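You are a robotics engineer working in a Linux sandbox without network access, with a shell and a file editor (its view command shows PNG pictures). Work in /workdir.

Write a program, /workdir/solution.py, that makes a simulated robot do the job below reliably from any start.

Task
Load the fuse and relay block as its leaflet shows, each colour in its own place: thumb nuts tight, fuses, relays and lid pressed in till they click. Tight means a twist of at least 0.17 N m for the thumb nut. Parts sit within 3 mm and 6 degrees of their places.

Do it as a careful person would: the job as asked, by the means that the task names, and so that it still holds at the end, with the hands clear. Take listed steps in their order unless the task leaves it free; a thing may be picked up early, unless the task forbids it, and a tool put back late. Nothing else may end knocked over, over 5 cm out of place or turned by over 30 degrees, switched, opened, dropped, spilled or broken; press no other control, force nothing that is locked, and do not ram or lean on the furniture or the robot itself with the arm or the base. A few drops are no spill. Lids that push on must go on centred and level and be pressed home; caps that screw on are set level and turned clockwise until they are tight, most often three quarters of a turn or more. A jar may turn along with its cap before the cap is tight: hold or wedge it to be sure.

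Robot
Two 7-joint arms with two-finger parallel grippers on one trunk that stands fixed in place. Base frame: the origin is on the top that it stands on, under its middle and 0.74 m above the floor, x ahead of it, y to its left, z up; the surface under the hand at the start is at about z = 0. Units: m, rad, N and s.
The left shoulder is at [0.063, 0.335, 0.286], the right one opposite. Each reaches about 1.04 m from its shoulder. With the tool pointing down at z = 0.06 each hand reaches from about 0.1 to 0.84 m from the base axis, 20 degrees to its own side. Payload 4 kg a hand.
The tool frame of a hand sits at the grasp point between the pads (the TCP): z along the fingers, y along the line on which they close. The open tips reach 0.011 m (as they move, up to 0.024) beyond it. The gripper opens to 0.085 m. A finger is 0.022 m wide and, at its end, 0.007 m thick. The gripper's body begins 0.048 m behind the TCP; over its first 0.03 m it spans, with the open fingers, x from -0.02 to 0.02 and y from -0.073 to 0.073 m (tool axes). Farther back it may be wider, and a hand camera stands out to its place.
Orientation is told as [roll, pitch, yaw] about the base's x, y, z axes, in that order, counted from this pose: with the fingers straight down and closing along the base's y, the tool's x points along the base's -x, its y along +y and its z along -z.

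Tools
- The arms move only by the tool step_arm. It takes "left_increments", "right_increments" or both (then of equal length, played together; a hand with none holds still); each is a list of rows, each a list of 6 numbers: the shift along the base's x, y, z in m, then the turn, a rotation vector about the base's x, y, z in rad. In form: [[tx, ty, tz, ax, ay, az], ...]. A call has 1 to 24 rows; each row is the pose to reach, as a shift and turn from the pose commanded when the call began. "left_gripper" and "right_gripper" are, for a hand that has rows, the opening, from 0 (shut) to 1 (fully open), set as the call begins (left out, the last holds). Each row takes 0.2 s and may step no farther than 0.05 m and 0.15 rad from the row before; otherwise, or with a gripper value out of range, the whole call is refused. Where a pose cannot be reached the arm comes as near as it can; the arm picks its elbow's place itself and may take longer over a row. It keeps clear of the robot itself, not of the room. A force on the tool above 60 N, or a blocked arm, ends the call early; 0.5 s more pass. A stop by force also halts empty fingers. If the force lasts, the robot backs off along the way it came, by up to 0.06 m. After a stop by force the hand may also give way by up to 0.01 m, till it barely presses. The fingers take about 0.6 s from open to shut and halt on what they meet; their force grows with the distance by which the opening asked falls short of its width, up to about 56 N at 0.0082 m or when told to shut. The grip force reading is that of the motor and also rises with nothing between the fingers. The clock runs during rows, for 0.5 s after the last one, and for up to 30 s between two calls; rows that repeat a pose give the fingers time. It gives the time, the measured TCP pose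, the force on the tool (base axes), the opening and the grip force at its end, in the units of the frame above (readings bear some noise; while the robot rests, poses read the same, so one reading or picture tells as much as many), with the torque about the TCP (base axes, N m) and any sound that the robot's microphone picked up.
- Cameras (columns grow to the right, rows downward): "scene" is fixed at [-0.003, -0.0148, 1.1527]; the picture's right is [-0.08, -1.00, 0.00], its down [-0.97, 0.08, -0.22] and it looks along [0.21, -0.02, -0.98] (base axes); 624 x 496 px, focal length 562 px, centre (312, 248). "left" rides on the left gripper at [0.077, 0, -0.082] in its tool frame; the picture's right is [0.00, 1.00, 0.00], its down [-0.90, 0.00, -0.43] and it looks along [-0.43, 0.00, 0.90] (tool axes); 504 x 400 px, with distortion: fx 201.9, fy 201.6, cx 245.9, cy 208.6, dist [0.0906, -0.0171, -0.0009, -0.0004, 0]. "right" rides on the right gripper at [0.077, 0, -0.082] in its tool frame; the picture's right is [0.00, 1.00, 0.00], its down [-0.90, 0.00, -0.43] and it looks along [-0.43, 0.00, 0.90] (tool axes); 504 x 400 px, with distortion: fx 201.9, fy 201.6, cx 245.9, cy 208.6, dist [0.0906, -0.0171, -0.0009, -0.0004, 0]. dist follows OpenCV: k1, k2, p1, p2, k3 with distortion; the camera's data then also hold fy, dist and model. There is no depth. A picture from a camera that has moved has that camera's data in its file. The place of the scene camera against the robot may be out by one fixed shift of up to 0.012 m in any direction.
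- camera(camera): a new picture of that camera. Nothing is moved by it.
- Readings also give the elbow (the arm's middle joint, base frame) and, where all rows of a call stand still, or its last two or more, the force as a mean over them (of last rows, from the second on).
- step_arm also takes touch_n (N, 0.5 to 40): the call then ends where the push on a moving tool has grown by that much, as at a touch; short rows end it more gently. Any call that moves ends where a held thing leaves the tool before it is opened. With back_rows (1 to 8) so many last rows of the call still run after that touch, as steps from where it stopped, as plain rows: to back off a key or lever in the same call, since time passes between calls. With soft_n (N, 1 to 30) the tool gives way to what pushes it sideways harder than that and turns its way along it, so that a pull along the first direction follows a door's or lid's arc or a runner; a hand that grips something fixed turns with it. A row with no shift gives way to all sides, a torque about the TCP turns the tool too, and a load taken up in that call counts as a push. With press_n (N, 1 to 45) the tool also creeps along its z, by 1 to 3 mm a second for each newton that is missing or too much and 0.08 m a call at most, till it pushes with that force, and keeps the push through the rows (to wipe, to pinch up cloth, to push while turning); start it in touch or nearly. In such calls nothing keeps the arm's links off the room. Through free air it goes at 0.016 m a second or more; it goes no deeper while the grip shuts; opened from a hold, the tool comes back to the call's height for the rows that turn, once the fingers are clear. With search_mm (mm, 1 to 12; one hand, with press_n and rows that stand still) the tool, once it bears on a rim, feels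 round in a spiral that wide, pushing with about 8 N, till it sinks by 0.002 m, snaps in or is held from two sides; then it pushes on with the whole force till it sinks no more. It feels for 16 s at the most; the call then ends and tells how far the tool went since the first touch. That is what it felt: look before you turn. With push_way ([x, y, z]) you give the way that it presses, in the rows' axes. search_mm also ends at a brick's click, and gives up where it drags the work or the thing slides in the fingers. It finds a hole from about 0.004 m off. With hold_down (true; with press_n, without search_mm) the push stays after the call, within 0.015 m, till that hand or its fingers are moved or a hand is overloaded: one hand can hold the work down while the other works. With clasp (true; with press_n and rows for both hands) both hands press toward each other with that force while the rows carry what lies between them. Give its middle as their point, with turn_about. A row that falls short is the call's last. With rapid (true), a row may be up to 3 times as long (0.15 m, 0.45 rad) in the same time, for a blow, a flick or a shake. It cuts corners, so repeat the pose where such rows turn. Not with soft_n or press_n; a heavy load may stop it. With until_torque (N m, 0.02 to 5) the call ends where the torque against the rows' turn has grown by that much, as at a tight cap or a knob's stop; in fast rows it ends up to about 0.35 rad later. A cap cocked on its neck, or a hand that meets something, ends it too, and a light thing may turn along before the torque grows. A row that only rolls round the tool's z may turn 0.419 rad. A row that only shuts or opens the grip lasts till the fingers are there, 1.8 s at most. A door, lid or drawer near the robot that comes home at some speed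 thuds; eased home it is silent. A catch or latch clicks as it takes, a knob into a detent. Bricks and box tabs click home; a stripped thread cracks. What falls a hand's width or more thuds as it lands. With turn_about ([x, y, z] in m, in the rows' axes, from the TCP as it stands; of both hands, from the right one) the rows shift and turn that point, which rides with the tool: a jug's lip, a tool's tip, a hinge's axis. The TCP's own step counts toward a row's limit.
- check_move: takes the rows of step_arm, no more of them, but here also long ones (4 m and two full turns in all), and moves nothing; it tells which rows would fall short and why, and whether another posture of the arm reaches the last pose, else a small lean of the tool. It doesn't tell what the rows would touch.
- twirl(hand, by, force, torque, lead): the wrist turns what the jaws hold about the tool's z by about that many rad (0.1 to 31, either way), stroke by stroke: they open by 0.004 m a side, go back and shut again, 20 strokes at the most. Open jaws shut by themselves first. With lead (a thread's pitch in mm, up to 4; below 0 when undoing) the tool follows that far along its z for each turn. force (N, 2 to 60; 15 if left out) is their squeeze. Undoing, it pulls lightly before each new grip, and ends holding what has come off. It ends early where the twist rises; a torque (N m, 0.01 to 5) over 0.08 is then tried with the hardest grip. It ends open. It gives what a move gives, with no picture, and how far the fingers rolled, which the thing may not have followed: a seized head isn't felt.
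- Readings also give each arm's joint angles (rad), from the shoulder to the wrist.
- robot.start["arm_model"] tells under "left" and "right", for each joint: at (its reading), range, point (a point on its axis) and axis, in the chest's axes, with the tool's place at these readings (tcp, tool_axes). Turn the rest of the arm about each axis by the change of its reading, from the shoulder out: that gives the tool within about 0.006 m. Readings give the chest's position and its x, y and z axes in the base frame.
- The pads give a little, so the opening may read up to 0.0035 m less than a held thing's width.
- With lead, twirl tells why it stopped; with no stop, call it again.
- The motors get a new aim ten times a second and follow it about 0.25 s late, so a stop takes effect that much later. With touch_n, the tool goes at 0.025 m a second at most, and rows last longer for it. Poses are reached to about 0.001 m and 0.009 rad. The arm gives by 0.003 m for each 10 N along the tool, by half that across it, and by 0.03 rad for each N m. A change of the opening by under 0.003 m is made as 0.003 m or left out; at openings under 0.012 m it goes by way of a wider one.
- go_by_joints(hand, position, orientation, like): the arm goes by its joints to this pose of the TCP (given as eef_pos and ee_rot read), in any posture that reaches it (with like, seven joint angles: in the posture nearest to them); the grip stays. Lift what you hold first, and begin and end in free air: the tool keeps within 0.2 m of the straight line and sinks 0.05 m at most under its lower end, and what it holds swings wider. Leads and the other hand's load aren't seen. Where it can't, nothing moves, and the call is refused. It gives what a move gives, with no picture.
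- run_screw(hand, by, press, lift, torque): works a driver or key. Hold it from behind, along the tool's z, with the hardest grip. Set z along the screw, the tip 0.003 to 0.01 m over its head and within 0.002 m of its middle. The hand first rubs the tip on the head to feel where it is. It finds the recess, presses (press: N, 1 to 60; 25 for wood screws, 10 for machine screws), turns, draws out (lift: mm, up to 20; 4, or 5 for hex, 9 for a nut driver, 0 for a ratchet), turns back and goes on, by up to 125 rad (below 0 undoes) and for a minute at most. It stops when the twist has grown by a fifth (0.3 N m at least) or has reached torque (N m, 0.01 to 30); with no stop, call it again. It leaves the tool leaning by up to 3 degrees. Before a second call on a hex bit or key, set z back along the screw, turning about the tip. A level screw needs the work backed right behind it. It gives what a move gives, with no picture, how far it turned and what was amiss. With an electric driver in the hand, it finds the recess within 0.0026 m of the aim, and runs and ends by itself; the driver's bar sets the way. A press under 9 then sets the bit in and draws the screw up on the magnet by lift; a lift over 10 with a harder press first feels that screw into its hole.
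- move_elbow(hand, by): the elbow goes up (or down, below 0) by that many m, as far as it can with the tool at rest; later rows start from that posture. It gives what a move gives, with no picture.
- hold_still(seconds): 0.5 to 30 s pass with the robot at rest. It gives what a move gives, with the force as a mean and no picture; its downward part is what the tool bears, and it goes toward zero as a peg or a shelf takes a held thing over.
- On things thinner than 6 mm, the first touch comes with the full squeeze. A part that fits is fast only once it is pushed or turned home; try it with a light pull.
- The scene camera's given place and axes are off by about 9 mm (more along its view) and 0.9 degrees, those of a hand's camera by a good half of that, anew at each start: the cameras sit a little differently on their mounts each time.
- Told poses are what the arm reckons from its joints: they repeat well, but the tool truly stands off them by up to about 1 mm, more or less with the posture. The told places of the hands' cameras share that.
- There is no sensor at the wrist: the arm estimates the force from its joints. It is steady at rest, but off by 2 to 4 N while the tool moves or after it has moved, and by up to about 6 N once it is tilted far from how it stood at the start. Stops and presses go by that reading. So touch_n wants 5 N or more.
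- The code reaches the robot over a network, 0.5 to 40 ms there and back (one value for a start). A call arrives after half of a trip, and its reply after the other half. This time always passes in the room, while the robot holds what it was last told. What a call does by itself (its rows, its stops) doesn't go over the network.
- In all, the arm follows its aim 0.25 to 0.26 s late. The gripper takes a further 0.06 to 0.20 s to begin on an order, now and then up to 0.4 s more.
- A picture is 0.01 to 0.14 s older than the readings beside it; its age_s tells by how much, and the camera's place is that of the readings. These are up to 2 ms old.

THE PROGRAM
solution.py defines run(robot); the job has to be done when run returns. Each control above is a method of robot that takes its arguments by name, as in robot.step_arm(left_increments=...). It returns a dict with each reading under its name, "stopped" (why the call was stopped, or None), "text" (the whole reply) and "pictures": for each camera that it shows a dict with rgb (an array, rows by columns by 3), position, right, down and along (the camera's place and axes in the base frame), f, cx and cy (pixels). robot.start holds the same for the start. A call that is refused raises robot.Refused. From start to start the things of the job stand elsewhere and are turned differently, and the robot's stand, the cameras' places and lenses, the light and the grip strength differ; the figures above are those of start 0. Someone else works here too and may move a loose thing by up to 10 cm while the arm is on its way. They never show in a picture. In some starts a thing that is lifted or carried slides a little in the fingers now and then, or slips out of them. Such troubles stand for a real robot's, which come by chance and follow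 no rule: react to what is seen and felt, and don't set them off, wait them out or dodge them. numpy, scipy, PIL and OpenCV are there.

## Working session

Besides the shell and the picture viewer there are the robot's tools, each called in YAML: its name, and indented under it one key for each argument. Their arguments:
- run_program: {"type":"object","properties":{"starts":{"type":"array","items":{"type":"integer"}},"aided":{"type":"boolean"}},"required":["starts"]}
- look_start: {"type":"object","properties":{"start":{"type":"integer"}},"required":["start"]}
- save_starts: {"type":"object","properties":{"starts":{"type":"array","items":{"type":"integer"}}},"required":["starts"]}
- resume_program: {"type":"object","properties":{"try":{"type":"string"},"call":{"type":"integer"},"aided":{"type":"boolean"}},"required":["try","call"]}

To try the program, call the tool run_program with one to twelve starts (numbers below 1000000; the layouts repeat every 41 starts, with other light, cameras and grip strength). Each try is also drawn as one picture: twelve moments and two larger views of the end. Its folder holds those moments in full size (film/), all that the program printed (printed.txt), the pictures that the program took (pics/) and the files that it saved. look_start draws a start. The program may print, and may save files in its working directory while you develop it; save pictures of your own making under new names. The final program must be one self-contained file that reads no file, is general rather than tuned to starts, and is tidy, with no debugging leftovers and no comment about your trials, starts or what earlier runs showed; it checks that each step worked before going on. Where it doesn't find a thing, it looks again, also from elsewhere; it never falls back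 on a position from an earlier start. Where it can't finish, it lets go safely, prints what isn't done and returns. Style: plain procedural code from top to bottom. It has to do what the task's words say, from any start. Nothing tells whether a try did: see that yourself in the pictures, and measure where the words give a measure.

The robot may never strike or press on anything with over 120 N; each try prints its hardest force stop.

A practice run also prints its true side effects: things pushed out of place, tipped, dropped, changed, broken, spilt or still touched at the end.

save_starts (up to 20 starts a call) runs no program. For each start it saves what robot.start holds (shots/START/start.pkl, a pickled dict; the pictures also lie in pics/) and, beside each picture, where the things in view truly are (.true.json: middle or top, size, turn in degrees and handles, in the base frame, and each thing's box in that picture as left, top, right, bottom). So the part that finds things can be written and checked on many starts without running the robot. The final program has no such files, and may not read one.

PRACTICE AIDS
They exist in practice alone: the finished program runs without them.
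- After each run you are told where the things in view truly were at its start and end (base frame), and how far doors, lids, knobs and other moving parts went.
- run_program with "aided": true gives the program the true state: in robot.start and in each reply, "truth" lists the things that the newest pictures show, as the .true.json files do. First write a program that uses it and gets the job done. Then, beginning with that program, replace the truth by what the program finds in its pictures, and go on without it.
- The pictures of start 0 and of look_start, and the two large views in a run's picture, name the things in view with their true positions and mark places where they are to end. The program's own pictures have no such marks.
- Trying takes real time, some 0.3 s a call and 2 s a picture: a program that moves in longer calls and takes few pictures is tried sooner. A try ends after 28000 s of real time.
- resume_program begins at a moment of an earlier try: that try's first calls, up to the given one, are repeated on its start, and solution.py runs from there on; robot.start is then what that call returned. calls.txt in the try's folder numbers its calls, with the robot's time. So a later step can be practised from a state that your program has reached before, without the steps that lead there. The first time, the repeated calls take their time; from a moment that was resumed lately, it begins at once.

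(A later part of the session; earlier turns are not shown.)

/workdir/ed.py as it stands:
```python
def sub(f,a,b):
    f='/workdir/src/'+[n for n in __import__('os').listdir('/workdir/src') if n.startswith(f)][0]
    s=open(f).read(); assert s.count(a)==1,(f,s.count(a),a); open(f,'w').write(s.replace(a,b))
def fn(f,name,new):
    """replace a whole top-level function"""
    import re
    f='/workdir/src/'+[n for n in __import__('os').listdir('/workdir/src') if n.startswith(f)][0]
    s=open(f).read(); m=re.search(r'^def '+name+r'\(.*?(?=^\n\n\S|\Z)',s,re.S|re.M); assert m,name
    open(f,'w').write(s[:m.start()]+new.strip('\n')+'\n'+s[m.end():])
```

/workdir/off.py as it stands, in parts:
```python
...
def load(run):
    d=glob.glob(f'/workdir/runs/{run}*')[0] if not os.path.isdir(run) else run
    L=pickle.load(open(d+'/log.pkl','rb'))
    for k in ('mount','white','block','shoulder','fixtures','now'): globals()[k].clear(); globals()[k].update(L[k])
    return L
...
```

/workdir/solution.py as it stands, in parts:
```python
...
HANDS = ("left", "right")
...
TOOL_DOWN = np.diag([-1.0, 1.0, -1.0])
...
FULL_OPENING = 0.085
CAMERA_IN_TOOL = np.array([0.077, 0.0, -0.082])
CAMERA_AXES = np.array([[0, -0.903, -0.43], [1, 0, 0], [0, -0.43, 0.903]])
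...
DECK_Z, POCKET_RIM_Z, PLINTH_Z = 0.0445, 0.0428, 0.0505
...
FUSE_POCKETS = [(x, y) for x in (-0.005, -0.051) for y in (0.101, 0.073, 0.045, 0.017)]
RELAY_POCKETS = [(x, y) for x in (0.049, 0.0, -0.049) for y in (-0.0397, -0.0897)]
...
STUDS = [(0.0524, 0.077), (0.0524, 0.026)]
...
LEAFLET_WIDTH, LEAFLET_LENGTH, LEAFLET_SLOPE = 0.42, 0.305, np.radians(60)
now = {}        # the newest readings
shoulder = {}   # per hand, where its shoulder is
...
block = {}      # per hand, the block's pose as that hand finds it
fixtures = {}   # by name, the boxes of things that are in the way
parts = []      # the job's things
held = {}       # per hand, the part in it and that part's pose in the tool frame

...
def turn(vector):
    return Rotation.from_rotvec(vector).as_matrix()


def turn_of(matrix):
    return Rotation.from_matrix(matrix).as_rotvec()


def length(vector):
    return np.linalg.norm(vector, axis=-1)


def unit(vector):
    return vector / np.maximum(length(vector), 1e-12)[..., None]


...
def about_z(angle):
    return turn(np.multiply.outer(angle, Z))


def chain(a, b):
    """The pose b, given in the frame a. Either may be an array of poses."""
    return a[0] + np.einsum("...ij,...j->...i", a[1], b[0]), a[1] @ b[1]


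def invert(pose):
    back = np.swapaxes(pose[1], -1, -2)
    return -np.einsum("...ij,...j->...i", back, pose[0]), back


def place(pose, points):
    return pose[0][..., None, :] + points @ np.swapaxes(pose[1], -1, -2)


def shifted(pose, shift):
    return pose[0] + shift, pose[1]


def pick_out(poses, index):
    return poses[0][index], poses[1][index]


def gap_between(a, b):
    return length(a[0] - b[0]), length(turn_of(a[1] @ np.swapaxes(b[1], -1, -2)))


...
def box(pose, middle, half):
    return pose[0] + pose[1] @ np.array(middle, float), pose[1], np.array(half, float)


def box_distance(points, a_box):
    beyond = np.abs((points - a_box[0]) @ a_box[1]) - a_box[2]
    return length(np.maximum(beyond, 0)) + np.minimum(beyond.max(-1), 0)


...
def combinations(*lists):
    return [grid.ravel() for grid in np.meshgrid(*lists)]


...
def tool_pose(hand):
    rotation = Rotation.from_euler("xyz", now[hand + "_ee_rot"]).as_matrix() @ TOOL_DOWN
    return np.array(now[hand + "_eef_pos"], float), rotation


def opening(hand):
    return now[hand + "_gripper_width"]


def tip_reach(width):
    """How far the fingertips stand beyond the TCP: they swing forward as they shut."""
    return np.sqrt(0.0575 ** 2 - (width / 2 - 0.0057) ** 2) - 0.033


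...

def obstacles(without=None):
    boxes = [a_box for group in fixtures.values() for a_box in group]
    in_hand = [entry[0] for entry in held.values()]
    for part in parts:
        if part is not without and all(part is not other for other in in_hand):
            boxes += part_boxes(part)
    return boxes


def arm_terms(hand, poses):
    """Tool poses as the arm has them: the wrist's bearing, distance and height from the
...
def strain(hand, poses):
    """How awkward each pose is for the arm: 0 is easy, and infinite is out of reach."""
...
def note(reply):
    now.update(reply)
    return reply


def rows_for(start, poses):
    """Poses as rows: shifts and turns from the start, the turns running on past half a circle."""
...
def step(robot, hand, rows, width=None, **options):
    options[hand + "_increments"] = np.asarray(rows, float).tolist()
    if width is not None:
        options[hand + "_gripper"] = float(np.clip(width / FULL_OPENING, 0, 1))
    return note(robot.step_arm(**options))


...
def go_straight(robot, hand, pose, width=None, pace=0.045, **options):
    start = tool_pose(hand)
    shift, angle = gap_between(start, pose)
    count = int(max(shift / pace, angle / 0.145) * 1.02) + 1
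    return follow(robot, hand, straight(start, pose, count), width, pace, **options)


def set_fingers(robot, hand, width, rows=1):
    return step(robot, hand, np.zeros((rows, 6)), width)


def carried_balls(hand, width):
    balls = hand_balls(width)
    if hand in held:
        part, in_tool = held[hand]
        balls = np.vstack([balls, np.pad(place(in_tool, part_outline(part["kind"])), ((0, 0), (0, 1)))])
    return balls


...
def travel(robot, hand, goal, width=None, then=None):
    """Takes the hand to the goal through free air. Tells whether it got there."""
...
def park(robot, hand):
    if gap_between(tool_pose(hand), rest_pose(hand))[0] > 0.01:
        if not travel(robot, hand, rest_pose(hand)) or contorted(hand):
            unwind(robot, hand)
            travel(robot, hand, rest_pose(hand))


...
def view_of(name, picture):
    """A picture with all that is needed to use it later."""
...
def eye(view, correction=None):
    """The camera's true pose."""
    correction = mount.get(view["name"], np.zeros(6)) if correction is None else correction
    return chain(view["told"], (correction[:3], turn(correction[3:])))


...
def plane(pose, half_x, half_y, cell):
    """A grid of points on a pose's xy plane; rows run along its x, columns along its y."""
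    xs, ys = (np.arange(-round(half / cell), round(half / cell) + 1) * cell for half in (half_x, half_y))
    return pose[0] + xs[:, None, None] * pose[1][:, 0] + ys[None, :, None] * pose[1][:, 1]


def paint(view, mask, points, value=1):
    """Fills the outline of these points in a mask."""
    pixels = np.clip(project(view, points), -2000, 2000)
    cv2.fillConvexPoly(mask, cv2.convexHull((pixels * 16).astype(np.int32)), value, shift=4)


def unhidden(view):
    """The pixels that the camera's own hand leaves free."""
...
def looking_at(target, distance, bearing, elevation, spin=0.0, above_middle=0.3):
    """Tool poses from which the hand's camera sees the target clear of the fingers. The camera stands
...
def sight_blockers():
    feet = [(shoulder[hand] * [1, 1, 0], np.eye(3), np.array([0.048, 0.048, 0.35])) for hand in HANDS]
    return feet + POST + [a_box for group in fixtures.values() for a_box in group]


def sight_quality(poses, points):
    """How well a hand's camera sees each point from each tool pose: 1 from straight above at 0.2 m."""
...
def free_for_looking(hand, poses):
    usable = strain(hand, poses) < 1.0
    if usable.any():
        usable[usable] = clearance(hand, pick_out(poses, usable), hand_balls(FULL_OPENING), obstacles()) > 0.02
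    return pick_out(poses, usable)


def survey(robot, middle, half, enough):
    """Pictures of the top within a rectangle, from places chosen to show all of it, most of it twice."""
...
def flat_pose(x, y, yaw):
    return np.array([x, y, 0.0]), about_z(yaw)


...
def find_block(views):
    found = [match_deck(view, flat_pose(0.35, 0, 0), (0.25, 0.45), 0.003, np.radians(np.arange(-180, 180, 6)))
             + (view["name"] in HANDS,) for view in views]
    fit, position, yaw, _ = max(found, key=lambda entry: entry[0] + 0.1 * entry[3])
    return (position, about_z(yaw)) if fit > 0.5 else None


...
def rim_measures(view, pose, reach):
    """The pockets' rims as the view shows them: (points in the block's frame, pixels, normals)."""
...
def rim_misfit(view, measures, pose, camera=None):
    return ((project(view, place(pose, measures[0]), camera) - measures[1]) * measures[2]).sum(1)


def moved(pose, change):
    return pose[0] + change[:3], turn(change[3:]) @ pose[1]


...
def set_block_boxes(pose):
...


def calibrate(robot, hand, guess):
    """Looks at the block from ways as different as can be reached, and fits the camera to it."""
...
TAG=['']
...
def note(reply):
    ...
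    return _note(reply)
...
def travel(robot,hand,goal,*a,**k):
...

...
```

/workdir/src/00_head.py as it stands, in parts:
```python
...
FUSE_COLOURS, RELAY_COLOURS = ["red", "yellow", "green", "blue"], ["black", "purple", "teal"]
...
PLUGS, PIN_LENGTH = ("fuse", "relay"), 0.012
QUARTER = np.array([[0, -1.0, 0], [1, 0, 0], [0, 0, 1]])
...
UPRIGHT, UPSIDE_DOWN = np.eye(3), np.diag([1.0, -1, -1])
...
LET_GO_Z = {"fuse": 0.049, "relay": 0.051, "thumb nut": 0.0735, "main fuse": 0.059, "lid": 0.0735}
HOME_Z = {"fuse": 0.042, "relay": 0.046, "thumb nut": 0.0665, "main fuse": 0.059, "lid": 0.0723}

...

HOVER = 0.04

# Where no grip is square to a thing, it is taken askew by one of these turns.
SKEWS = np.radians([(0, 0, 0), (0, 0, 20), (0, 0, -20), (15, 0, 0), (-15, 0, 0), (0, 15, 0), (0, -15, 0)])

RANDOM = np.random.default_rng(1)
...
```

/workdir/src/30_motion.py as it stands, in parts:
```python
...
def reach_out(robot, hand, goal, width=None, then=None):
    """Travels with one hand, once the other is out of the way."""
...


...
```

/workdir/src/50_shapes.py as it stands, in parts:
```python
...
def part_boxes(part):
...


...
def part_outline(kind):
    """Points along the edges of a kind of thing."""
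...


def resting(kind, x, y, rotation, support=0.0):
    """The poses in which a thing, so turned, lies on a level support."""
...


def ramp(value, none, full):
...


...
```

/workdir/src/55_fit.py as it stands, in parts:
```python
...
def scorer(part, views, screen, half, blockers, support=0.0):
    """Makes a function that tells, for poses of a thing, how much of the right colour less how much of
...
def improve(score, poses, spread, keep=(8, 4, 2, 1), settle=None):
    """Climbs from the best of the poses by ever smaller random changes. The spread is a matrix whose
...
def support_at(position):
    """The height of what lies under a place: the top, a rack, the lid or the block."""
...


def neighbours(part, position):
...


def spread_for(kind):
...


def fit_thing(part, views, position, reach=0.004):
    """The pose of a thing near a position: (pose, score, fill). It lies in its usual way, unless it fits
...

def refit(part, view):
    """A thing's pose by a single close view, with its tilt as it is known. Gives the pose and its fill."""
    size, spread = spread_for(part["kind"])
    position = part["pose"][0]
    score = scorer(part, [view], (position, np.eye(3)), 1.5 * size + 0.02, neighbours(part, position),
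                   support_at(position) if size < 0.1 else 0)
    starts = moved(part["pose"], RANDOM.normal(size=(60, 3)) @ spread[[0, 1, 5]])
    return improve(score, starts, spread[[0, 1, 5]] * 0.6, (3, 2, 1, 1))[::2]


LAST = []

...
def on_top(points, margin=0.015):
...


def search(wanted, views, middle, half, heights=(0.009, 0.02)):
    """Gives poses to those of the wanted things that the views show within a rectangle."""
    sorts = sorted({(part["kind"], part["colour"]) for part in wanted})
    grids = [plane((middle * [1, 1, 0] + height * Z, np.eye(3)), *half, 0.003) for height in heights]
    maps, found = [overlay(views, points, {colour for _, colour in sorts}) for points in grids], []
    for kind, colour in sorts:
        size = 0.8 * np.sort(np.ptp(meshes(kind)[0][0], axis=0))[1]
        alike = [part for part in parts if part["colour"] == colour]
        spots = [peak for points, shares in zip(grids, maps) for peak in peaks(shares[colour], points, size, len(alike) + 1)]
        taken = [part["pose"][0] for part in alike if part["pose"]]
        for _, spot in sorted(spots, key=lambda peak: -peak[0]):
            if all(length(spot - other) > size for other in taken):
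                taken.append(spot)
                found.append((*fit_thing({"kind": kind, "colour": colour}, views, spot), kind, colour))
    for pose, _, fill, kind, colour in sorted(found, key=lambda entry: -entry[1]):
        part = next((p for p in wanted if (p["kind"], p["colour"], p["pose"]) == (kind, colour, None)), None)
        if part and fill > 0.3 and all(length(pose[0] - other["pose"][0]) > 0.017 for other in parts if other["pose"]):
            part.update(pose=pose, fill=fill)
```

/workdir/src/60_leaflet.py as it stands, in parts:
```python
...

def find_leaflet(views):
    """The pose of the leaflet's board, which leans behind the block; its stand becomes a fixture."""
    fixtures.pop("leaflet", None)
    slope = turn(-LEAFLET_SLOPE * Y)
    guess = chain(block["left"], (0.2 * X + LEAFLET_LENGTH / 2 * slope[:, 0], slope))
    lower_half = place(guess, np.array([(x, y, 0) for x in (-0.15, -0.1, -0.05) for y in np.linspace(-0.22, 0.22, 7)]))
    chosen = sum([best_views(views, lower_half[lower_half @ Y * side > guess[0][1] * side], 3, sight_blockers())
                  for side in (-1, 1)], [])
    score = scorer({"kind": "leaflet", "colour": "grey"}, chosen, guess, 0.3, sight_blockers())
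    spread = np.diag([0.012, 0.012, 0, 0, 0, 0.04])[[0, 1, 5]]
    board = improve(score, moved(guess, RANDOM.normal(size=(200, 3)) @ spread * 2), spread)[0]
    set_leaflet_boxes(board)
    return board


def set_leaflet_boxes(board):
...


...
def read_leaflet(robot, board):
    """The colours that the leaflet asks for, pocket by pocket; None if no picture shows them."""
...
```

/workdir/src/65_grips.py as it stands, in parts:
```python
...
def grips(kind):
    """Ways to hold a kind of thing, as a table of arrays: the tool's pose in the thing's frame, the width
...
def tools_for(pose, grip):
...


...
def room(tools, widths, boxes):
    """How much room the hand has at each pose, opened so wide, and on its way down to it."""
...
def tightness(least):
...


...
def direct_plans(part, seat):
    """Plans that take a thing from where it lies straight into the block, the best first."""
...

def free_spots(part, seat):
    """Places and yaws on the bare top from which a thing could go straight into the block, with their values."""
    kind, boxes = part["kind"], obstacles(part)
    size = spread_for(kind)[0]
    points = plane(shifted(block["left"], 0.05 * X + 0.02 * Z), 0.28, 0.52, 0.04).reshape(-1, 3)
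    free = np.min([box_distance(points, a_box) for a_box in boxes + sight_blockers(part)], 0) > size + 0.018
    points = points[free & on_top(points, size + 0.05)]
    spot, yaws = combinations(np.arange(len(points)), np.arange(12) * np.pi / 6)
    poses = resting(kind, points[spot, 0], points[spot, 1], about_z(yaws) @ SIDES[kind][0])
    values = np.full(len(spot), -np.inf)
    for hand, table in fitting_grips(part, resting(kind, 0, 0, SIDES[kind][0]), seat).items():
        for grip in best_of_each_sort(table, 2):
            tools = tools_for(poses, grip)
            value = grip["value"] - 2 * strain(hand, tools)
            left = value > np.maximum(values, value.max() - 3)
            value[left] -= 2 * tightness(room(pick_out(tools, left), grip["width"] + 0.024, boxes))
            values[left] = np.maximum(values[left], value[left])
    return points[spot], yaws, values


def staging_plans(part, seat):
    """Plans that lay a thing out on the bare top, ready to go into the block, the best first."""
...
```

```bash
cd /workdir && python3 - <<'E'
exec(open('/workdir/ed.py').read())
fn('20','obstacles','''
def obstacles(without=None):
    return ([a_box for group in fixtures.values() for a_box in group]
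            + [a_box for part in parts if part["pose"] and part is not without for a_box in part_boxes(part)])
''')
sub('30','''        part, in_tool = held[hand]
        balls = np.vstack([balls, np.pad(place(in_tool, part_outline(part["kind"])), ((0, 0), (0, 1)))])''','''        outline = place(held[hand]["pose"], part_outline(held[hand]["part"]["kind"]))
        balls = np.vstack([balls, np.pad(outline, ((0, 0), (0, 1)))])''')
sub('00',"per hand, the part in it and that part's pose in the tool frame","per hand, the part in it, its pose in the tool frame and the width held")
fn('55','refit','''
def refit(part, view):
    """A thing's pose by a single close view, with its tilt as it is known. Gives the pose and its fill."""
    size, spread = spread_for(part["kind"])
    position, rotation = part["pose"]
    spread = spread[[0, 1] if part["kind"] == "thumb nut" and abs(rotation[2, 2]) > 0.95 else [0, 1, 5]]
    score = scorer(part, [view], (position, np.eye(3)), 1.5 * size + 0.02, neighbours(part, position),
                   support_at(position) if size < 0.1 else 0)
    starts = moved(part["pose"], RANDOM.normal(size=(60, len(spread))) @ spread)
    return improve(score, starts, spread * 0.6, (3, 2, 1, 1))[::2]
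''')
sub('55','''found.append((*fit_thing({"kind": kind, "colour": colour}, views, spot), kind, colour))''','''stand_in = {"kind": kind, "colour": colour, "dropped": any(part.get("dropped") for part in alike)}
                found.append((*fit_thing(stand_in, views, spot), kind, colour))''')
E
cat > src/70_handling.py <<'E'
# ---------------------------------------------------------------- taking things and setting them down

def lose(part, near, dropped=False):
    part.update(pose=None, near=near, dropped=dropped or part.get("dropped", False))


def close_ups(robot, target, count):
    """Pictures of a place from nearby, from ways that differ."""
    circle = np.radians(np.arange(0, 360, 30)) + RANDOM.uniform(0, 0.5)
    bearing, elevation, spin, distance = combinations(circle, np.radians([50, 65, 80]), [0, np.pi], [0.19, 0.25])
    candidates = looking_at(target, distance, bearing, elevation, spin)
    points = plane((target, np.eye(3)), 0.04, 0.04, 0.02).reshape(-1, 3)
    poses = {hand: free_for_looking(hand, candidates) for hand in HANDS}
    quality = {hand: np.sqrt(sight_quality(poses[hand], points)).mean(1) / (1 + strain(hand, poses[hand]))
               for hand in HANDS if len(poses[hand][0])}
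    if not quality:
        return []
    hand, views = max(quality, key=lambda name: np.sort(quality[name])[-12:].sum()), []
    ways = unit(chain(poses[hand], (CAMERA_IN_TOOL, CAMERA_AXES))[0] - target)
    for _ in range(count + 2):
        k = int(quality[hand].argmax())
        quality[hand] *= ramp(length(ways - ways[k]), 0, 0.8)
        if len(views) < count and reach_out(robot, hand, pick_out(poses[hand], k), FULL_OPENING):
            views.append(snap(robot, hand))
    return views


def look_for(robot, part):
    """Looks for a thing that isn't where it was: close by, and then all over the top."""
    heights = SEARCH_HEIGHTS.get(part["kind"], (0.009, 0.02, 0.03, 0.054))
    if part.get("near") is not None:
        near = part.pop("near") * [1, 1, 0]
        near = near + (support_at(near) + 0.015) * Z
        reach = 0.14 + spread_for(part["kind"])[0]
        search([part], close_ups(robot, near, 3), near, (reach, reach), heights)
    if not part["pose"]:
        for hand in HANDS:
            park(robot, hand)
        middle = block["left"][0] + 0.025 * X
        search([part], survey(robot, middle, (0.36, 0.66), 0.006), middle, (0.39, 0.59), heights)
        part["roughly"] = True
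    if part["pose"] and (part.pop("roughly", False) or part["dropped"]):
        pose, _, fill = fit_thing(part, close_ups(robot, part["pose"][0], 3), part["pose"][0])
        if fill > 0.3:
            part.update(pose=pose, fill=fill)


def still_there(part, view):
    """Checks a thing's pose in a close view, and improves it."""
    pose, fill = refit(part, view)
    shift, angle = gap_between(pose, part["pose"])
    if fill > min(0.3, 0.6 * part["fill"]) and shift < 0.006 and angle < 0.25:
        part["pose"] = pose
        return True
    lose(part, part["pose"][0])
    return False


def rise(robot, hand, height, width=None):
    return go_straight(robot, hand, shifted(tool_pose(hand), height * Z), width, pace=0.02)


def lower(robot, hand, goal, pace=0.003):
    """Lowers the hand to the goal, or till it touches something. Gives how far it stayed above the goal."""
    go_straight(robot, hand, goal, pace=pace, touch_n=7)
    return tool_pose(hand)[0][2] - goal[0][2]


def still_held(robot, hand):
    """Checks the grip. If the thing is gone, it is marked as lost and the hand is drawn up."""
    if -0.0045 < opening(hand) - held[hand]["width"] < 0.004:
        return True
    lose(held.pop(hand)["part"], tool_pose(hand)[0], dropped=True)
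    rise(robot, hand, HOVER, opening(hand) + 0.015)
    return False


def take(robot, part, plan):
    """Goes over a thing, looks at it again, and lifts it. Tells whether it is in the hand."""
    hand, wide = plan["hand"], plan["width"] + 2 * plan["gap"]

    def grip_pose():
        return tools_for((part["pose"][0], turn(plan.get("skew", np.zeros(3))) @ part["pose"][1]), plan)

    if not reach_out(robot, hand, shifted(grip_pose(), HOVER * Z), wide, grip_pose()):
        return False
    if not still_there(part, snap(robot, hand)):
        return False
    goal = grip_pose()
    if room((goal[0][None], goal[1][None]), wide, obstacles(part))[0] < -0.001:
        return False
    go_straight(robot, hand, shifted(goal, HOVER * Z))
    short = lower(robot, hand, goal)
    if short > 0.003:
        rise(robot, hand, HOVER)
        lose(part, part["pose"][0])
        return False
    if now["stopped"]:
        rise(robot, hand, 0.001)
    set_fingers(robot, hand, 0)
    held[hand] = {"part": part, "pose": invert((plan["position"], plan["rotation"])), "width": plan["width"]}
    part["pose"] = None
    if not still_held(robot, hand):
        return False
    rise(robot, hand, HOVER)
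    return still_held(robot, hand)


def carry(robot, hand, goal, height):
    """Takes the held thing to so high over the tool pose given. Tells whether it got there."""
    there = travel(robot, hand, shifted(goal, height * Z), None, goal)
    return still_held(robot, hand) and there


def let_go(robot, hand, gap):
    """Opens the fingers and draws them up; the thing is taken to be where the hand had it."""
    entry = held.pop(hand)
    entry["part"]["pose"] = chain(tool_pose(hand), entry["pose"])
    set_fingers(robot, hand, opening(hand) + 2 * gap)
    rise(robot, hand, HOVER)


def set_down(robot, hand, spot):
    """Lays the held thing on the top and sees how it has come to lie. Tells whether the hand is empty."""
    part, goal = held[hand]["part"], chain(spot, invert(held[hand]["pose"]))
    if not carry(robot, hand, goal, HOVER):
        return hand not in held
    lower(robot, hand, shifted(goal, 0.0003 * Z))
    let_go(robot, hand, 0.006)
    part["dropped"] = length(spot[1][2] * [0, 1, 1] if part["kind"] in PLUGS else spot[1][2, :2]) > 0.1
    pose, _, fill = fit_thing(part, [snap(robot, hand)], spot[0])
    if fill > 0.3 and not part["dropped"]:
        part.update(pose=pose, fill=fill, laid_out=True)
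    else:
        lose(part, spot[0])
    return True


def put_aside(robot, hand):
    """Lays the held thing on a free spot, turned as near to its usual way as the grip allows."""
    entry = held[hand]
    part, grip = entry["part"], dict(zip(("position", "rotation"), invert(entry["pose"])))
    points = bare_spots(part)
    spot, yaws = combinations(np.arange(len(points)), np.arange(12) * np.pi / 6)
    poses = resting(part["kind"], points[spot, 0], points[spot, 1], about_z(yaws) @ entry["lay"])
    tools = tools_for(poses, grip)
    cost = strain(hand, tools) + 3 * length(poses[0] - tool_pose(hand)[0]) + tightness(room(tools, entry["width"] + 0.012, obstacles()))
    for k in np.argsort(cost)[:40:8]:
        if hand in held:
            set_down(robot, hand, pick_out(poses, k))
    if hand in held:
        lower(robot, hand, shifted(tool_pose(hand), -tool_pose(hand)[0][2] * Z))
        let_go(robot, hand, 0.006)
        lose(part, part["pose"][0], dropped=True)


def lay_out(robot, part, seat, choice):
    """Moves a thing to where it can be taken for fitting. Tells whether there was a way to try."""
    plans = staging_plans(part, seat)
    if plans:
        plan = plans[choice % len(plans)]
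        if take(robot, part, plan) and not set_down(robot, plan["hand"], plan["spot"]):
            put_aside(robot, plan["hand"])
    return bool(plans)
E
cat > src/80_fitting.py <<'E'
# ---------------------------------------------------------------- fitting things into the block

def seat_pose(frame, place_in_block, height, flip=0.0):
    x, y, yaw = place_in_block
    return chain(frame, (np.array([x, y, height]), about_z(yaw + flip)))


def fit_held(hand, view):
    """The held thing's pose in the tool frame as the hand's camera shows it, and how much better than
    the known pose that fits. Between the pads it can only slide and swing."""
    entry = held[hand]
    size = spread_for(entry["part"]["kind"])[0]
    tool = view["tool"]
    pose = chain(tool, entry["pose"])
    toward = unit(eye(view)[0] - pose[0])
    screen = pose[0], np.array([np.cross(tool[1][:, 1], toward), tool[1][:, 1], toward]).T
    score = scorer(entry["part"], [view], screen, 1.3 * size + 0.015, [], -1)
    spread = np.array([[*tool[1][:, 0] * 0.002, 0, 0, 0], [*tool[1][:, 2] * 0.002, 0, 0, 0], [0, 0, 0, *tool[1][:, 1] * 0.08]])
    best, right, _ = improve(score, moved(pose, RANDOM.normal(size=(200, 3)) @ spread * 2), spread, (4, 2, 1, 1))
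    known, area = score((pose[0][None], pose[1][None]))
    return chain(invert(tool), best), (right - known[0]) / area[0]


def block_as_seen(hand, view, near):
    """The block's pose as a close view shows it, which takes out the arm's error in this posture."""
    hidden = [(part["kind"], part["pose"]) for part in parts if part.get("done")]
    for kind, pose in hidden + [(held[hand]["part"]["kind"], chain(view["tool"], held[hand]["pose"]))]:
        paint(view, unhidden(view), place(pose, part_outline(kind)), 0)

    def changed(change):
        return near + change[:3] + about_z(change[3]) @ (block[hand][0] - near), about_z(change[3]) @ block[hand][1]

    change = np.zeros(4)
    for reach in (4, 2):
        measures = rim_measures(view, changed(change), reach)
        weights = 0.6 / (1 + (length(place(block[hand], measures[0]) - near) / 0.1) ** 2)
        if len(weights) > 12:
            change = least_squares(lambda x: np.r_[weights * rim_misfit(view, measures, changed(x)), x * [200, 200, 300, 30]],
                                   change, loss="soft_l1", f_scale=0.3, x_scale=1e-3).x
    return changed(change)


def heard_snap():
    return "snap" in now["text"] or "click" in now["text"]


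def push(robot, hand, home, depths):
    """Pushes down, ever harder, till something snaps in at the tool height given. Tells whether it did."""
    aim, snapped = tool_pose(hand)[0][2], False
    for depth in depths:
        way = home - depth - aim
        step(robot, hand, np.outer(np.linspace(0, way, int(abs(way) / 0.0015) + 2)[1:], [0, 0, 1, 0, 0, 0]))
        aim, snapped = home - depth, snapped or heard_snap()
        if now["stopped"] or (snapped and tool_pose(hand)[0][2] < home + 0.0025):
            break
    snapped = snapped and tool_pose(hand)[0][2] < home + 0.0025
    if not now["stopped"]:
        step(robot, hand, [[0, 0, tool_pose(hand)[0][2] - aim, 0, 0, 0]])
    return snapped


def press_in(robot, hand, part, home):
    """Presses a fuse or relay that stands in its pocket home with the shut fingertips."""
    top = home[0] + (part_outline(part["kind"])[:, 2].max() + tip_reach(0) - 0.001) * Z
    rotation = min((home[1] @ way @ TOOL_DOWN for way in (UPRIGHT, QUARTER @ QUARTER)),
                   key=lambda option: length(turn_of(option @ tool_pose(hand)[1].T)))
    go_straight(robot, hand, (top + 0.04 * Z, rotation), 0)
    proud = lower(robot, hand, (top - 0.002 * Z, rotation)) - 0.002
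    done = proud < 0.011 and push(robot, hand, top[2], (0.007, 0.012, 0.016))
    rise(robot, hand, HOVER)
    return done


def tighten(robot, hand):
    """Runs the held thumb nut down its stud till it is tight. Tells whether it got tight."""
    turned = 0
    while turned < 70:
        note(robot.twirl(hand=hand, by=12, force=15, torque=NUT_TORQUE, lead=1.25))
        turned += 12
        if "rose to the torque" in (now["stopped"] or ""):
            return turned > 12
    return False


def feel_way_in(robot, hand, goal):
    """Lowers the held thing into its place, feeling round where it bears on a rim. Tells whether it is in."""
    entry = ENTRY[held[hand]["part"]["kind"]]
    short = lower(robot, hand, shifted(goal, (entry + 0.006) * Z))
    short = lower(robot, hand, goal, 0.0015) if short < 0.002 else short + entry
    if 0.003 < short < entry + 0.005:
        step(robot, hand, np.zeros((2, 6)), press_n=9, search_mm=4, push_way=[0, 0, -1])
        short = tool_pose(hand)[0][2] - goal[0][2]
    return short < 0.003


def set_in(robot, hand, place_in_block, flip):
    """Takes the held thing to its place in the block and makes it fast there. Tells whether it is."""
    part = held[hand]["part"]
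    kind = part["kind"]

    def goal_in(frame):
        return chain(seat_pose(frame, place_in_block, LET_GO_Z[kind], flip), invert(held[hand]["pose"]))

    height = HOVER + (0.02 if kind == "lid" else 0)
    if not carry(robot, hand, goal_in(block[hand]), height):
        return False
    view = snap(robot, hand)
    if kind != "lid":
        pose, gain = fit_held(hand, view)
    frame = block[hand] if kind == "lid" else block_as_seen(hand, view, seat_pose(block[hand], place_in_block, DECK_Z)[0])
    goal, home = goal_in(frame), seat_pose(frame, place_in_block, HOME_Z[kind], flip)
    go_straight(robot, hand, shifted(goal, height * Z))
    if not feel_way_in(robot, hand, goal):
        rise(robot, hand, height)
        still_held(robot, hand)
        return False
    if not still_held(robot, hand):
        return False
    if kind == "thumb nut":
        done = tighten(robot, hand)
    elif kind == "lid":
        done = heard_snap() or push(robot, hand, goal[0][2] + HOME_Z[kind] - LET_GO_Z[kind], (0.007, 0.012, 0.016))
    else:
        done = True
    let_go(robot, hand, 0.0035)
    if kind in PLUGS:
        done = press_in(robot, hand, part, home)
    if done:
        part.update(pose=home, done=True)
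    else:
        lose(part, home[0], dropped=True)
    return done


def fit_one(robot, kind, colour, place_in_block):
    """Fits a thing of this kind and colour at this place. Tells whether it is fast there."""
    seat = seat_pose(block["left"], place_in_block, LET_GO_Z[kind])
    for attempt in range(14):
        loose = [part for part in parts if (part["kind"], part["colour"]) == (kind, colour) and not part.get("done")]
        for part in loose:
            if not part["pose"] and ("near" in part or not any(other["pose"] for other in loose)):
                look_for(robot, part)
        options = [(part, direct_plans(part, seat)) for part in loose if part["pose"]]
        if not options:
            continue
        part, plans = max(options, key=lambda option: (option[1][0]["value"] if option[1] else -9) - option[0]["tries"]
                          + 9 * option[0].get("laid_out", False))
        best = grips(kind)["value"].max() - (2 if kind == "fuse" else 0)
        part["tries"] += 1
        if plans and (part.get("laid_out") or plans[0]["value"] > best - 2.2):
            plan = plans[(part["tries"] - 1) // 3 % len(plans)]
            if take(robot, part, plan):
                if set_in(robot, plan["hand"], place_in_block, plan["turn"]):
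                    return True
                if plan["hand"] in held:
                    put_aside(robot, plan["hand"])
        elif not lay_out(robot, part, seat, (part["tries"] - 1) // 2):
            make_room(robot, part, seat)
    return False


def make_room(robot, part, seat):
    """Moves the nearest loose neighbour of a thing that can't be got at; without one, the thing is seen afresh."""
    others = [other for other in parts if other is not part and other["pose"] and not other.get("done")
              and other["kind"] != "rack" and length(other["pose"][0] - part["pose"][0]) < 0.06 + spread_for(other["kind"])[0]]
    for other in sorted(others, key=lambda other: length(other["pose"][0] - part["pose"][0])):
        if lay_out(robot, other, seat_pose(block["left"], (0, 0, 0), LET_GO_Z[other["kind"]] + 0.06), 0):
            return
    lose(part, part["pose"][0])
E
cat > src/90_run.py <<'E'
# ---------------------------------------------------------------- the job

def add_parts(sorts):
    added = [{"kind": kind, "colour": colour, "pose": None, "dropped": False, "tries": 0} for kind, colour in sorts]
    parts.extend(added)
    return added


def find_and_calibrate(robot):
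    """Finds the block and calibrates both hands' cameras on it. Gives the pictures taken, or None."""
    views = [view_of(name, picture) for name, picture in robot.start["pictures"].items()]
    fixtures["unseen"] = [box(flat_pose(0.75, 0, 0), (0, 0, 0), (0.25, 0.8, 0.15))]
    for hand in HANDS:
        park(robot, hand)
    guess = find_block(views + [snap(robot, "scene")])
    if guess is None:
        guess = find_block(survey(robot, 0.3 * X, (0.15, 0.4), 0.02))
    if guess is None:
        return None
    del fixtures["unseen"]
    set_block_boxes(guess)
    set_leaflet_boxes(usual_board(guess))
    fixtures["wall"] = [box(guess, (0.57, 0, 0), (0.1, 1, 1))]
    views = []
    for hand in HANDS:
        taken = calibrate(robot, hand, guess) or calibrate(robot, hand, guess)
        park(robot, hand)
        if not taken:
            return None
        views += taken
    set_block_boxes(block["left"])
    return views


def take_stock(robot, views):
    """Finds racks, lid, leaflet and parts. Gives the leaflet's colours, or None."""
    middle = block["left"][0] + 0.025 * X
    views = views + survey(robot, middle, (0.36, 0.66), 0.006)
    board = find_leaflet(views)
    for kind, colour, count in (("rack", "wood", 2), ("lid", "grey", 1)):
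        search(add_parts([(kind, colour)] * count), views, middle, (0.39, 0.59), SEARCH_HEIGHTS[kind])
    small = ([("main fuse", "orange")] + [("thumb nut", "red")] * 2 + [("fuse", colour) for colour in FUSE_COLOURS * 2]
             + [("relay", colour) for colour in RELAY_COLOURS * 2])
    search(add_parts(small), views, middle, (0.39, 0.59))
    return read_leaflet(robot, board)


def load_block(robot):
    """Goes through the leaflet's steps. Gives what is left undone."""
    views = find_and_calibrate(robot)
    if views is None:
        return ["everything: the block was not found"]
    colours = take_stock(robot, views)
    if colours is None:
        return ["everything: the leaflet could not be read"]
    steps = ([("main fuse", "orange", (*np.mean(STUDS, 0), np.pi / 2))] + [("thumb nut", "red", (*stud, 0)) for stud in STUDS]
             + [("fuse", colour, (*pocket, np.pi / 2)) for colour, pocket in zip(colours, FUSE_POCKETS)]
             + [("relay", colour, (*pocket, 0)) for colour, pocket in zip(colours[len(FUSE_POCKETS):], RELAY_POCKETS)]
             + [("lid", "grey", (0, 0, np.pi / 2))])
    for k, (kind, colour, place_in_block) in enumerate(steps):
        if not fit_one(robot, kind, colour, place_in_block):
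            return [f"{colour} {kind}" for kind, colour, _ in steps[k:]]
    return []


def run(robot):
    for state in (now, shoulder, mount, white, block, fixtures, parts, held):
        state.clear()
    note(robot.start)
    for hand in HANDS:
        points = robot.start["arm_model"][hand]["point"]
        shoulder[hand] = np.array([*points[0][:2], points[1][2]]) + robot.start["chest position"]
    undone = load_block(robot)
    for hand in HANDS:
        park(robot, hand)
    print("Not done: " + ", ".join(undone) if undone else "The block is loaded and its lid is on.")
E
python3 - <<'E'
exec(open('/workdir/ed.py').read())
sub('65','''def free_spots(part, seat):
    """Places and yaws on the bare top from which a thing could go straight into the block, with their values."""
    kind, boxes = part["kind"], obstacles(part)
    size = spread_for(kind)[0]
    points = plane(shifted(block["left"], 0.05 * X + 0.02 * Z), 0.28, 0.52, 0.04).reshape(-1, 3)
    free = np.min([box_distance(points, a_box) for a_box in boxes + sight_blockers(part)], 0) > size + 0.018
    points = points[free & on_top(points, size + 0.05)]
''','''def bare_spots(part):
    """Places on the top with room for this thing, however it is turned."""
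    size = spread_for(part["kind"])[0]
    points = plane(shifted(block["left"], 0.05 * X + 0.005 * Z), 0.28, 0.52, 0.04).reshape(-1, 3)
    space = np.min([box_distance(points, a_box) for a_box in obstacles(part) + sight_blockers(part)], 0)
    return points[(space > min(size + 0.018, 0.15)) & on_top(points, min(size + 0.05, 0.13))]


def free_spots(part, seat):
    """Places and yaws from which a thing could go straight into the block, with their values."""
    kind, boxes, points = part["kind"], obstacles(part), bare_spots(part)
''')
sub('70','''    held[hand] = {"part": part, "pose": invert((plan["position"], plan["rotation"])), "width": plan["width"]}
''','''    held[hand] = {"part": part, "pose": invert((plan["position"], plan["rotation"])), "width": plan["width"],
                  "lay": plan["spot"][1] if "spot" in plan else part["pose"][1]}
''')
sub('60','''def find_leaflet(views):''','''def usual_board(frame):
    slope = turn(-LEAFLET_SLOPE * Y)
    return chain(frame, (0.2 * X + LEAFLET_LENGTH / 2 * slope[:, 0], slope))


def find_leaflet(views):''')
sub('60','''    slope = turn(-LEAFLET_SLOPE * Y)
    guess = chain(block["left"], (0.2 * X + LEAFLET_LENGTH / 2 * slope[:, 0], slope))
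''','''    guess = usual_board(block["left"])
''')
sub('00','HOVER = 0.04\n','''HOVER = 0.04
NUT_TORQUE = 0.25
SEARCH_HEIGHTS = {"rack": (0.018,), "lid": (0.05,)}
''')
sub('00','''HOME_Z = {''','''ENTRY = {"fuse": 0.0125, "relay": 0.0125, "thumb nut": 0.002, "main fuse": 0.0105, "lid": 0.007}
HOME_Z = {''')
E
cat > src/x_log.py <<'E'
import pickle, time, traceback
LOG=[]; _out=open('trace.txt','w'); TAG=['']; SNAPS=[]
def _f(x):
    if isinstance(x,np.ndarray): return np.round(x,3).tolist()
    if isinstance(x,(float,np.floating)): return round(float(x),4)
    return x
def T(*a): print('[%.0f c%d]'%(now.get('time',0),CALLS[0]),*[_f(x) for x in a],file=_out,flush=True)
def mm(x): return (np.asarray(x)*1e3).round(1).tolist()
CALLS=[0]
import copy
def state(): return copy.deepcopy(dict(mount=mount,white=white,block=block,shoulder=shoulder,fixtures=fixtures,parts=parts,held=held,now={k:v for k,v in now.items() if k not in('pictures',)}))
_snap=snap
def snap(robot,name):
    r=robot.camera(camera=name); v=view_of(name,r['pictures'][name]); v['truth']=r.get('truth'); v['tag']=TAG[0]; v['time']=now['time']; v['q']=now.get(name+'_joint angles')
    v['state']=copy.deepcopy(dict(parts=parts,held=held)); LOG.append({k:x for k,x in v.items()}); return v
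def dump(**extra):
    pickle.dump(dict(views=LOG,snaps=SNAPS,**state(),**extra),open('log.pkl','wb'))
def restore(path,call=None):
    L=pickle.load(open(path,'rb'))
    S=L if call is None else [s for c,s in L['snaps'] if c==call][-1]
    for k in ('mount','white','block','shoulder','fixtures','held'): globals()[k].clear(); globals()[k].update(S.get(k,{}))
    parts[:]=S.get('parts',[]); CALLS[0]=call or 0
    return L
def R(h,label=''):
    t=now['text']; i=[l for l in t.split('\n') if not any(l.startswith(p) for p in ('left_','right_','time','chest','left joints','right joints','stops so'))]
    T(label,'p',mm(now[h+'_eef_pos']),'F',now[h+'_contact_force'],'w',mm(now[h+'_gripper_width']),'|',' '.join(i)[:300])
def wrapfn(name,after=None,before=None):
    f=globals()[name]
    def g(*a,**k):
        b=before(*a,**k) if before else None
        r=f(*a,**k)
        if after: after(r,b,*a,**k)
        return r
    globals()[name]=g
def true_near(view,kind,p):
    c=[t for t in view.get('truth') or [] if t['name']=={'fuse':'maxi fuse','relay':'plug-in relay','lid':'fuse block lid'}.get(kind,kind)]
    if not c: return ''
    t=min(c,key=lambda t:length(p-t['centre']))
    return 'true-bel %s tilt %s yaw %s'%(mm(t['centre']-p),t['tilt'],t['yaw'])
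def pname(p): return p['colour']+' '+p['kind']
def pdesc(pose): return '%s up%s'%(mm(pose[0]),pose[1][2].round(2).tolist()) if pose else None
def arm_can_follow(robot,hand,path):
    rows = rows_for(tool_pose(hand), path)
    keep = np.unique(np.linspace(len(rows) - 1, 0, 24, endpoint=False).round().astype(int))
    try: reply = robot.check_move(**{hand + "_increments": rows[keep].tolist()})
    except robot.Refused as e: T('    refused',e); return False
    bad=any("fall short" in name for name in reply)
    if bad: T('    short',hand,path[0][-1],arm_terms(hand,pick_out(path,-1)).round(2),reply['text'][:200].replace('\n',' '))
    return not bad
wrapfn('travel',lambda r,b,robot,hand,goal,*a,**k: r or T('   !travel failed',hand,goal[0],now['stopped'],np.round(now[hand+'_joint angles'],2)))
wrapfn('unwind',lambda r,b,robot,hand: T('    unwind',hand,b,np.round(now[hand+'_joint angles'],2)),lambda robot,hand: np.round(now[hand+'_joint angles'],2))
wrapfn('step',lambda r,b,robot,hand,rows,*a,**k: (r['stopped'] or 'heard' in r['text'] or 'search_mm' in k) and R(hand,'      step'))
def _tag(name):
    def b(*a,**k): TAG[0]=name
    return b
for _n in ('calibrate','survey','read_leaflet','close_ups','take','set_down','set_in'): wrapfn(_n,None,_tag({'calibrate':'cal','read_leaflet':'leaflet'}.get(_n,_n)))
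def _fo(robot,kind,colour,pl): SNAPS.append((CALLS[0],state())); T('==',colour,kind,mm(pl[:2]))
wrapfn('fit_one',lambda r,b,*a: r or T('!! FAILED'),_fo)
wrapfn('take_stock',lambda r,b,*a: (T(r),[T('  ',pname(p),pdesc(p['pose']),p.get('fill')) for p in parts]))
wrapfn('take',lambda r,b,robot,part,plan: r or T('  !take failed'),lambda robot,part,plan: T('  take',plan['hand'],'stage' if 'spot' in plan else 'direct',pdesc(part['pose']),'v%.1f w%.0f gap%.0f tilt%.0f'%(plan['value'],plan['width']*1e3,plan['gap']*1e3,np.degrees(np.arccos(np.clip(-tools_for(part['pose'],plan)[1][2,2],-1,1)))),np.degrees(plan.get('skew',0*Z)).round().tolist() if np.any(plan.get('skew',0)) else ''))
wrapfn('refit',lambda r,b,part,view: T('    refit',mm(r[0][0]-part['pose'][0]),'%.1fdeg fill %.2f'%(np.degrees(gap_between(r[0],part['pose'])[1]),r[1]),true_near(view,part['kind'],r[0][0])))
wrapfn('lose',lambda r,b,part,near,dropped=False: T('  !lost',pname(part),mm(near),dropped))
wrapfn('look_for',lambda r,b,robot,part: T('  looked for',pname(part),pdesc(part['pose']),part.get('fill'),part['pose'] and true_near(LOG[-1],part['kind'],part['pose'][0])))
wrapfn('set_down',lambda r,b,robot,hand,spot: T('    set down',r,mm(spot[0]),b['pose'] and (mm(b['pose'][0]-spot[0]),round(float(b['fill']),2))),lambda robot,hand,spot: held[hand]['part'])
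wrapfn('put_aside',None,lambda *a: T('  !put aside'))
wrapfn('make_room',None,lambda *a: T('  !make room'))
def _fh(r,b,hand,view):
    k=held[hand]['pose']; w=chain(view['tool'],k)
    T('    held: fit',mm(r[0][0]-k[0]),'%.1fdeg gain %.3f'%(np.degrees(turn_of(r[0][1]@k[1].T)[1]),r[1]),'world',mm(view['tool'][1]@(r[0][0]-k[0])),true_near(view,held[hand]['part']['kind'],w[0]))
wrapfn('fit_held',_fh)
wrapfn('block_as_seen',lambda r,b,hand,view,near: T('    seen',mm(place(chain(r,invert(block[hand])),near[None])[0]-near),'yaw %.1f mrad'%(turn_of(r[1])[2]*1e3)))
wrapfn('feel_way_in',lambda r,b,robot,hand,goal: T('    in' if r else '  !not in',mm(tool_pose(hand)[0]-goal[0])))
wrapfn('tighten',lambda r,b,robot,hand: (R(hand,'    tight %s'%r)))
wrapfn('push',lambda r,b,robot,hand,home,d: T('    push' if r else '  !push failed','from',mm(b-home),'to',mm(tool_pose(hand)[0][2]-home)),lambda robot,hand,home,d: tool_pose(hand)[0][2])
class Counted:
    def __init__(s,r): s.r=r; s.start=r.start; s.Refused=r.Refused
    def __getattr__(s,n):
        f=getattr(s.r,n)
        def g(**k): CALLS[0]+=1; return f(**k)
        return g
E
cat > src/x_run.py <<'E'
_run=run
def run(robot):
    t=time.process_time()
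    try: _run(Counted(robot))
    except Exception: T(traceback.format_exc()); print('CRASH')
    T('cpu',time.process_time()-t); dump()
E
cat build.sh; ./build.sh src/90_run.py src/x_log.py src/x_run.py && python3 -c "import ast;ast.parse(open('solution.py').read())" && python3 -m pyflakes solution.py 2>/dev/null | head
```

```text
#!/bin/bash
cd /workdir; { for f in src/[0-8]*.py; do cat $f; echo; echo; done; cat ${@:-src/90_run.py}; } > solution.py; python3 -m py_compile solution.py
```

run_program:
  starts: [0,3]
  aided: true

```text
start 0: the program ran to its end; ended at 2123 s after 1113 calls; force stops 1, the hardest at 60 N; side effects: none; picture: runs/015_start0/film.png
truly, at the start (base frame, m): main fuse middle [0.191, 0.16, 0.007], turned -92.0 degrees; maxi fuse middle [0.336, -0.247, 0.005], turned -104.0 degrees; maxi fuse middle [0.381, -0.243, 0.005], turned -26.0 degrees; maxi fuse middle [0.287, -0.231, 0.012], turned -17.0 degrees; maxi fuse middle [0.142, -0.028, 0.005], turned 160.0 degrees; maxi fuse middle [0.301, -0.565, 0.005], turned -152.0 degrees; maxi fuse middle [0.417, -0.147, 0.005], turned 164.0 degrees; maxi fuse middle [0.432, -0.214, 0.005], turned 139.0 degrees; plug-in relay middle [0.162, -0.214, 0.011], turned -172.0 degrees; plug-in relay middle [0.215, -0.24, 0.011], turned 1.0 degrees; plug-in relay middle [0.429, -0.084, 0.011], turned -87.0 degrees; plug-in relay middle [0.144, -0.127, 0.011], turned 146.0 degrees; plug-in relay middle [0.096, -0.218, 0.011], turned -91.0 degrees; thumb nut middle [0.105, 0.031, 0.013], turned 160.0 degrees; thumb nut middle [0.314, 0.055, 0.013], turned -111.0 degrees; fuse block lid middle [0.435, 0.311, 0.036], turned -126.0 degrees
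truly, at the end (base frame, m): main fuse middle [0.327, -0.04, 0.059], turned 90.0 degrees; maxi fuse middle [0.224, 0.011, 0.042], turned 90.0 degrees; maxi fuse middle [0.224, -0.017, 0.042], turned 90.0 degrees; maxi fuse middle [0.307, -0.227, 0.017], turned 17.0 degrees; maxi fuse middle [0.27, -0.017, 0.042], turned -90.0 degrees; maxi fuse middle [0.27, 0.011, 0.042], turned 90.0 degrees; maxi fuse middle [0.053, -0.45, 0.005], turned -35.0 degrees; maxi fuse middle [0.27, -0.045, 0.042], turned -90.0 degrees; maxi fuse middle [0.27, -0.073, 0.042], turned -90.0 degrees; plug-in relay middle [0.162, -0.214, 0.011], turned -172.0 degrees; plug-in relay middle [0.167, 0.072, 0.011], turned 120.0 degrees; plug-in relay middle [0.429, -0.084, 0.011], turned -87.0 degrees; plug-in relay middle [0.144, -0.127, 0.011], turned 146.0 degrees; plug-in relay middle [0.212, -0.601, 0.011], turned -110.0 degrees; plug-in relay middle [0.096, -0.218, 0.011], turned -91.0 degrees; thumb nut middle [0.327, -0.064, 0.066], turned -67.0 degrees
Not done: yellow fuse, blue fuse, black relay, purple relay, purple relay, teal relay, teal relay, black relay, grey lid

start 3: the program ran to its end; ended at 1287 s after 586 calls; force stops 0; side effects: none; picture: runs/015_start3/film.png
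truly, at the start (base frame, m): main fuse middle [0.261, 0.543, 0.007], turned -28.0 degrees; maxi fuse middle [0.468, 0.053, 0.005], turned -8.0 degrees; maxi fuse middle [0.097, 0.048, 0.005], turned -102.0 degrees; maxi fuse middle [0.431, 0.164, 0.005], turned 11.0 degrees; maxi fuse middle [0.306, -0.34, 0.005], turned 22.0 degrees; maxi fuse middle [0.356, -0.273, 0.005], turned -132.0 degrees; maxi fuse middle [0.21, -0.269, 0.005], turned 63.0 degrees; maxi fuse middle [0.175, 0.247, 0.005], turned 7.0 degrees; maxi fuse middle [0.6, -0.11, 0.005], turned -87.0 degrees; plug-in relay middle [0.491, -0.332, 0.011], turned -15.0 degrees; plug-in relay middle [0.62, -0.162, 0.011], turned -86.0 degrees; plug-in relay middle [0.2, 0.048, 0.011], turned 7.0 degrees; plug-in relay middle [0.497, -0.26, 0.011], turned 98.0 degrees; plug-in relay middle [0.118, -0.082, 0.011], turned 174.0 degrees; thumb nut middle [0.183, 0.386, 0.013], turned 50.0 degrees; fuse block lid middle [0.443, 0.512, 0.036], turned -91.0 degrees
truly, at the end (base frame, m): main fuse middle [0.377, 0.212, 0.059], turned -90.0 degrees; maxi fuse middle [0.468, 0.053, 0.005], turned -8.0 degrees; maxi fuse middle [0.097, 0.048, 0.005], turned -102.0 degrees; maxi fuse middle [0.431, 0.164, 0.005], turned 11.0 degrees; maxi fuse middle [0.32, 0.233, 0.046], turned -90.0 degrees; maxi fuse middle [0.32, 0.261, 0.041], turned -90.0 degrees; maxi fuse middle [0.294, 0.359, 0.005], turned -90.0 degrees; maxi fuse middle [0.175, 0.247, 0.005], turned 7.0 degrees; maxi fuse middle [0.6, -0.11, 0.005], turned -87.0 degrees; plug-in relay middle [0.491, -0.332, 0.011], turned -15.0 degrees; plug-in relay middle [0.62, -0.162, 0.011], turned -86.0 degrees; plug-in relay middle [0.2, 0.048, 0.011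], turned 7.0 degrees; plug-in relay middle [0.497, -0.26, 0.011], turned 98.0 degrees; plug-in relay middle [0.118, -0.082, 0.011], turned 174.0 degrees; plug-in relay middle [0.137, -0.237, 0.011], turned 70.0 degrees; thumb nut middle [0.377, 0.236, 0.066], turned -175.0 degrees
Not done: blue fuse, red fuse, yellow fuse, red fuse, green fuse, yellow fuse, blue fuse, black relay, purple relay, purple relay, teal relay, teal relay, black relay, grey lid
```

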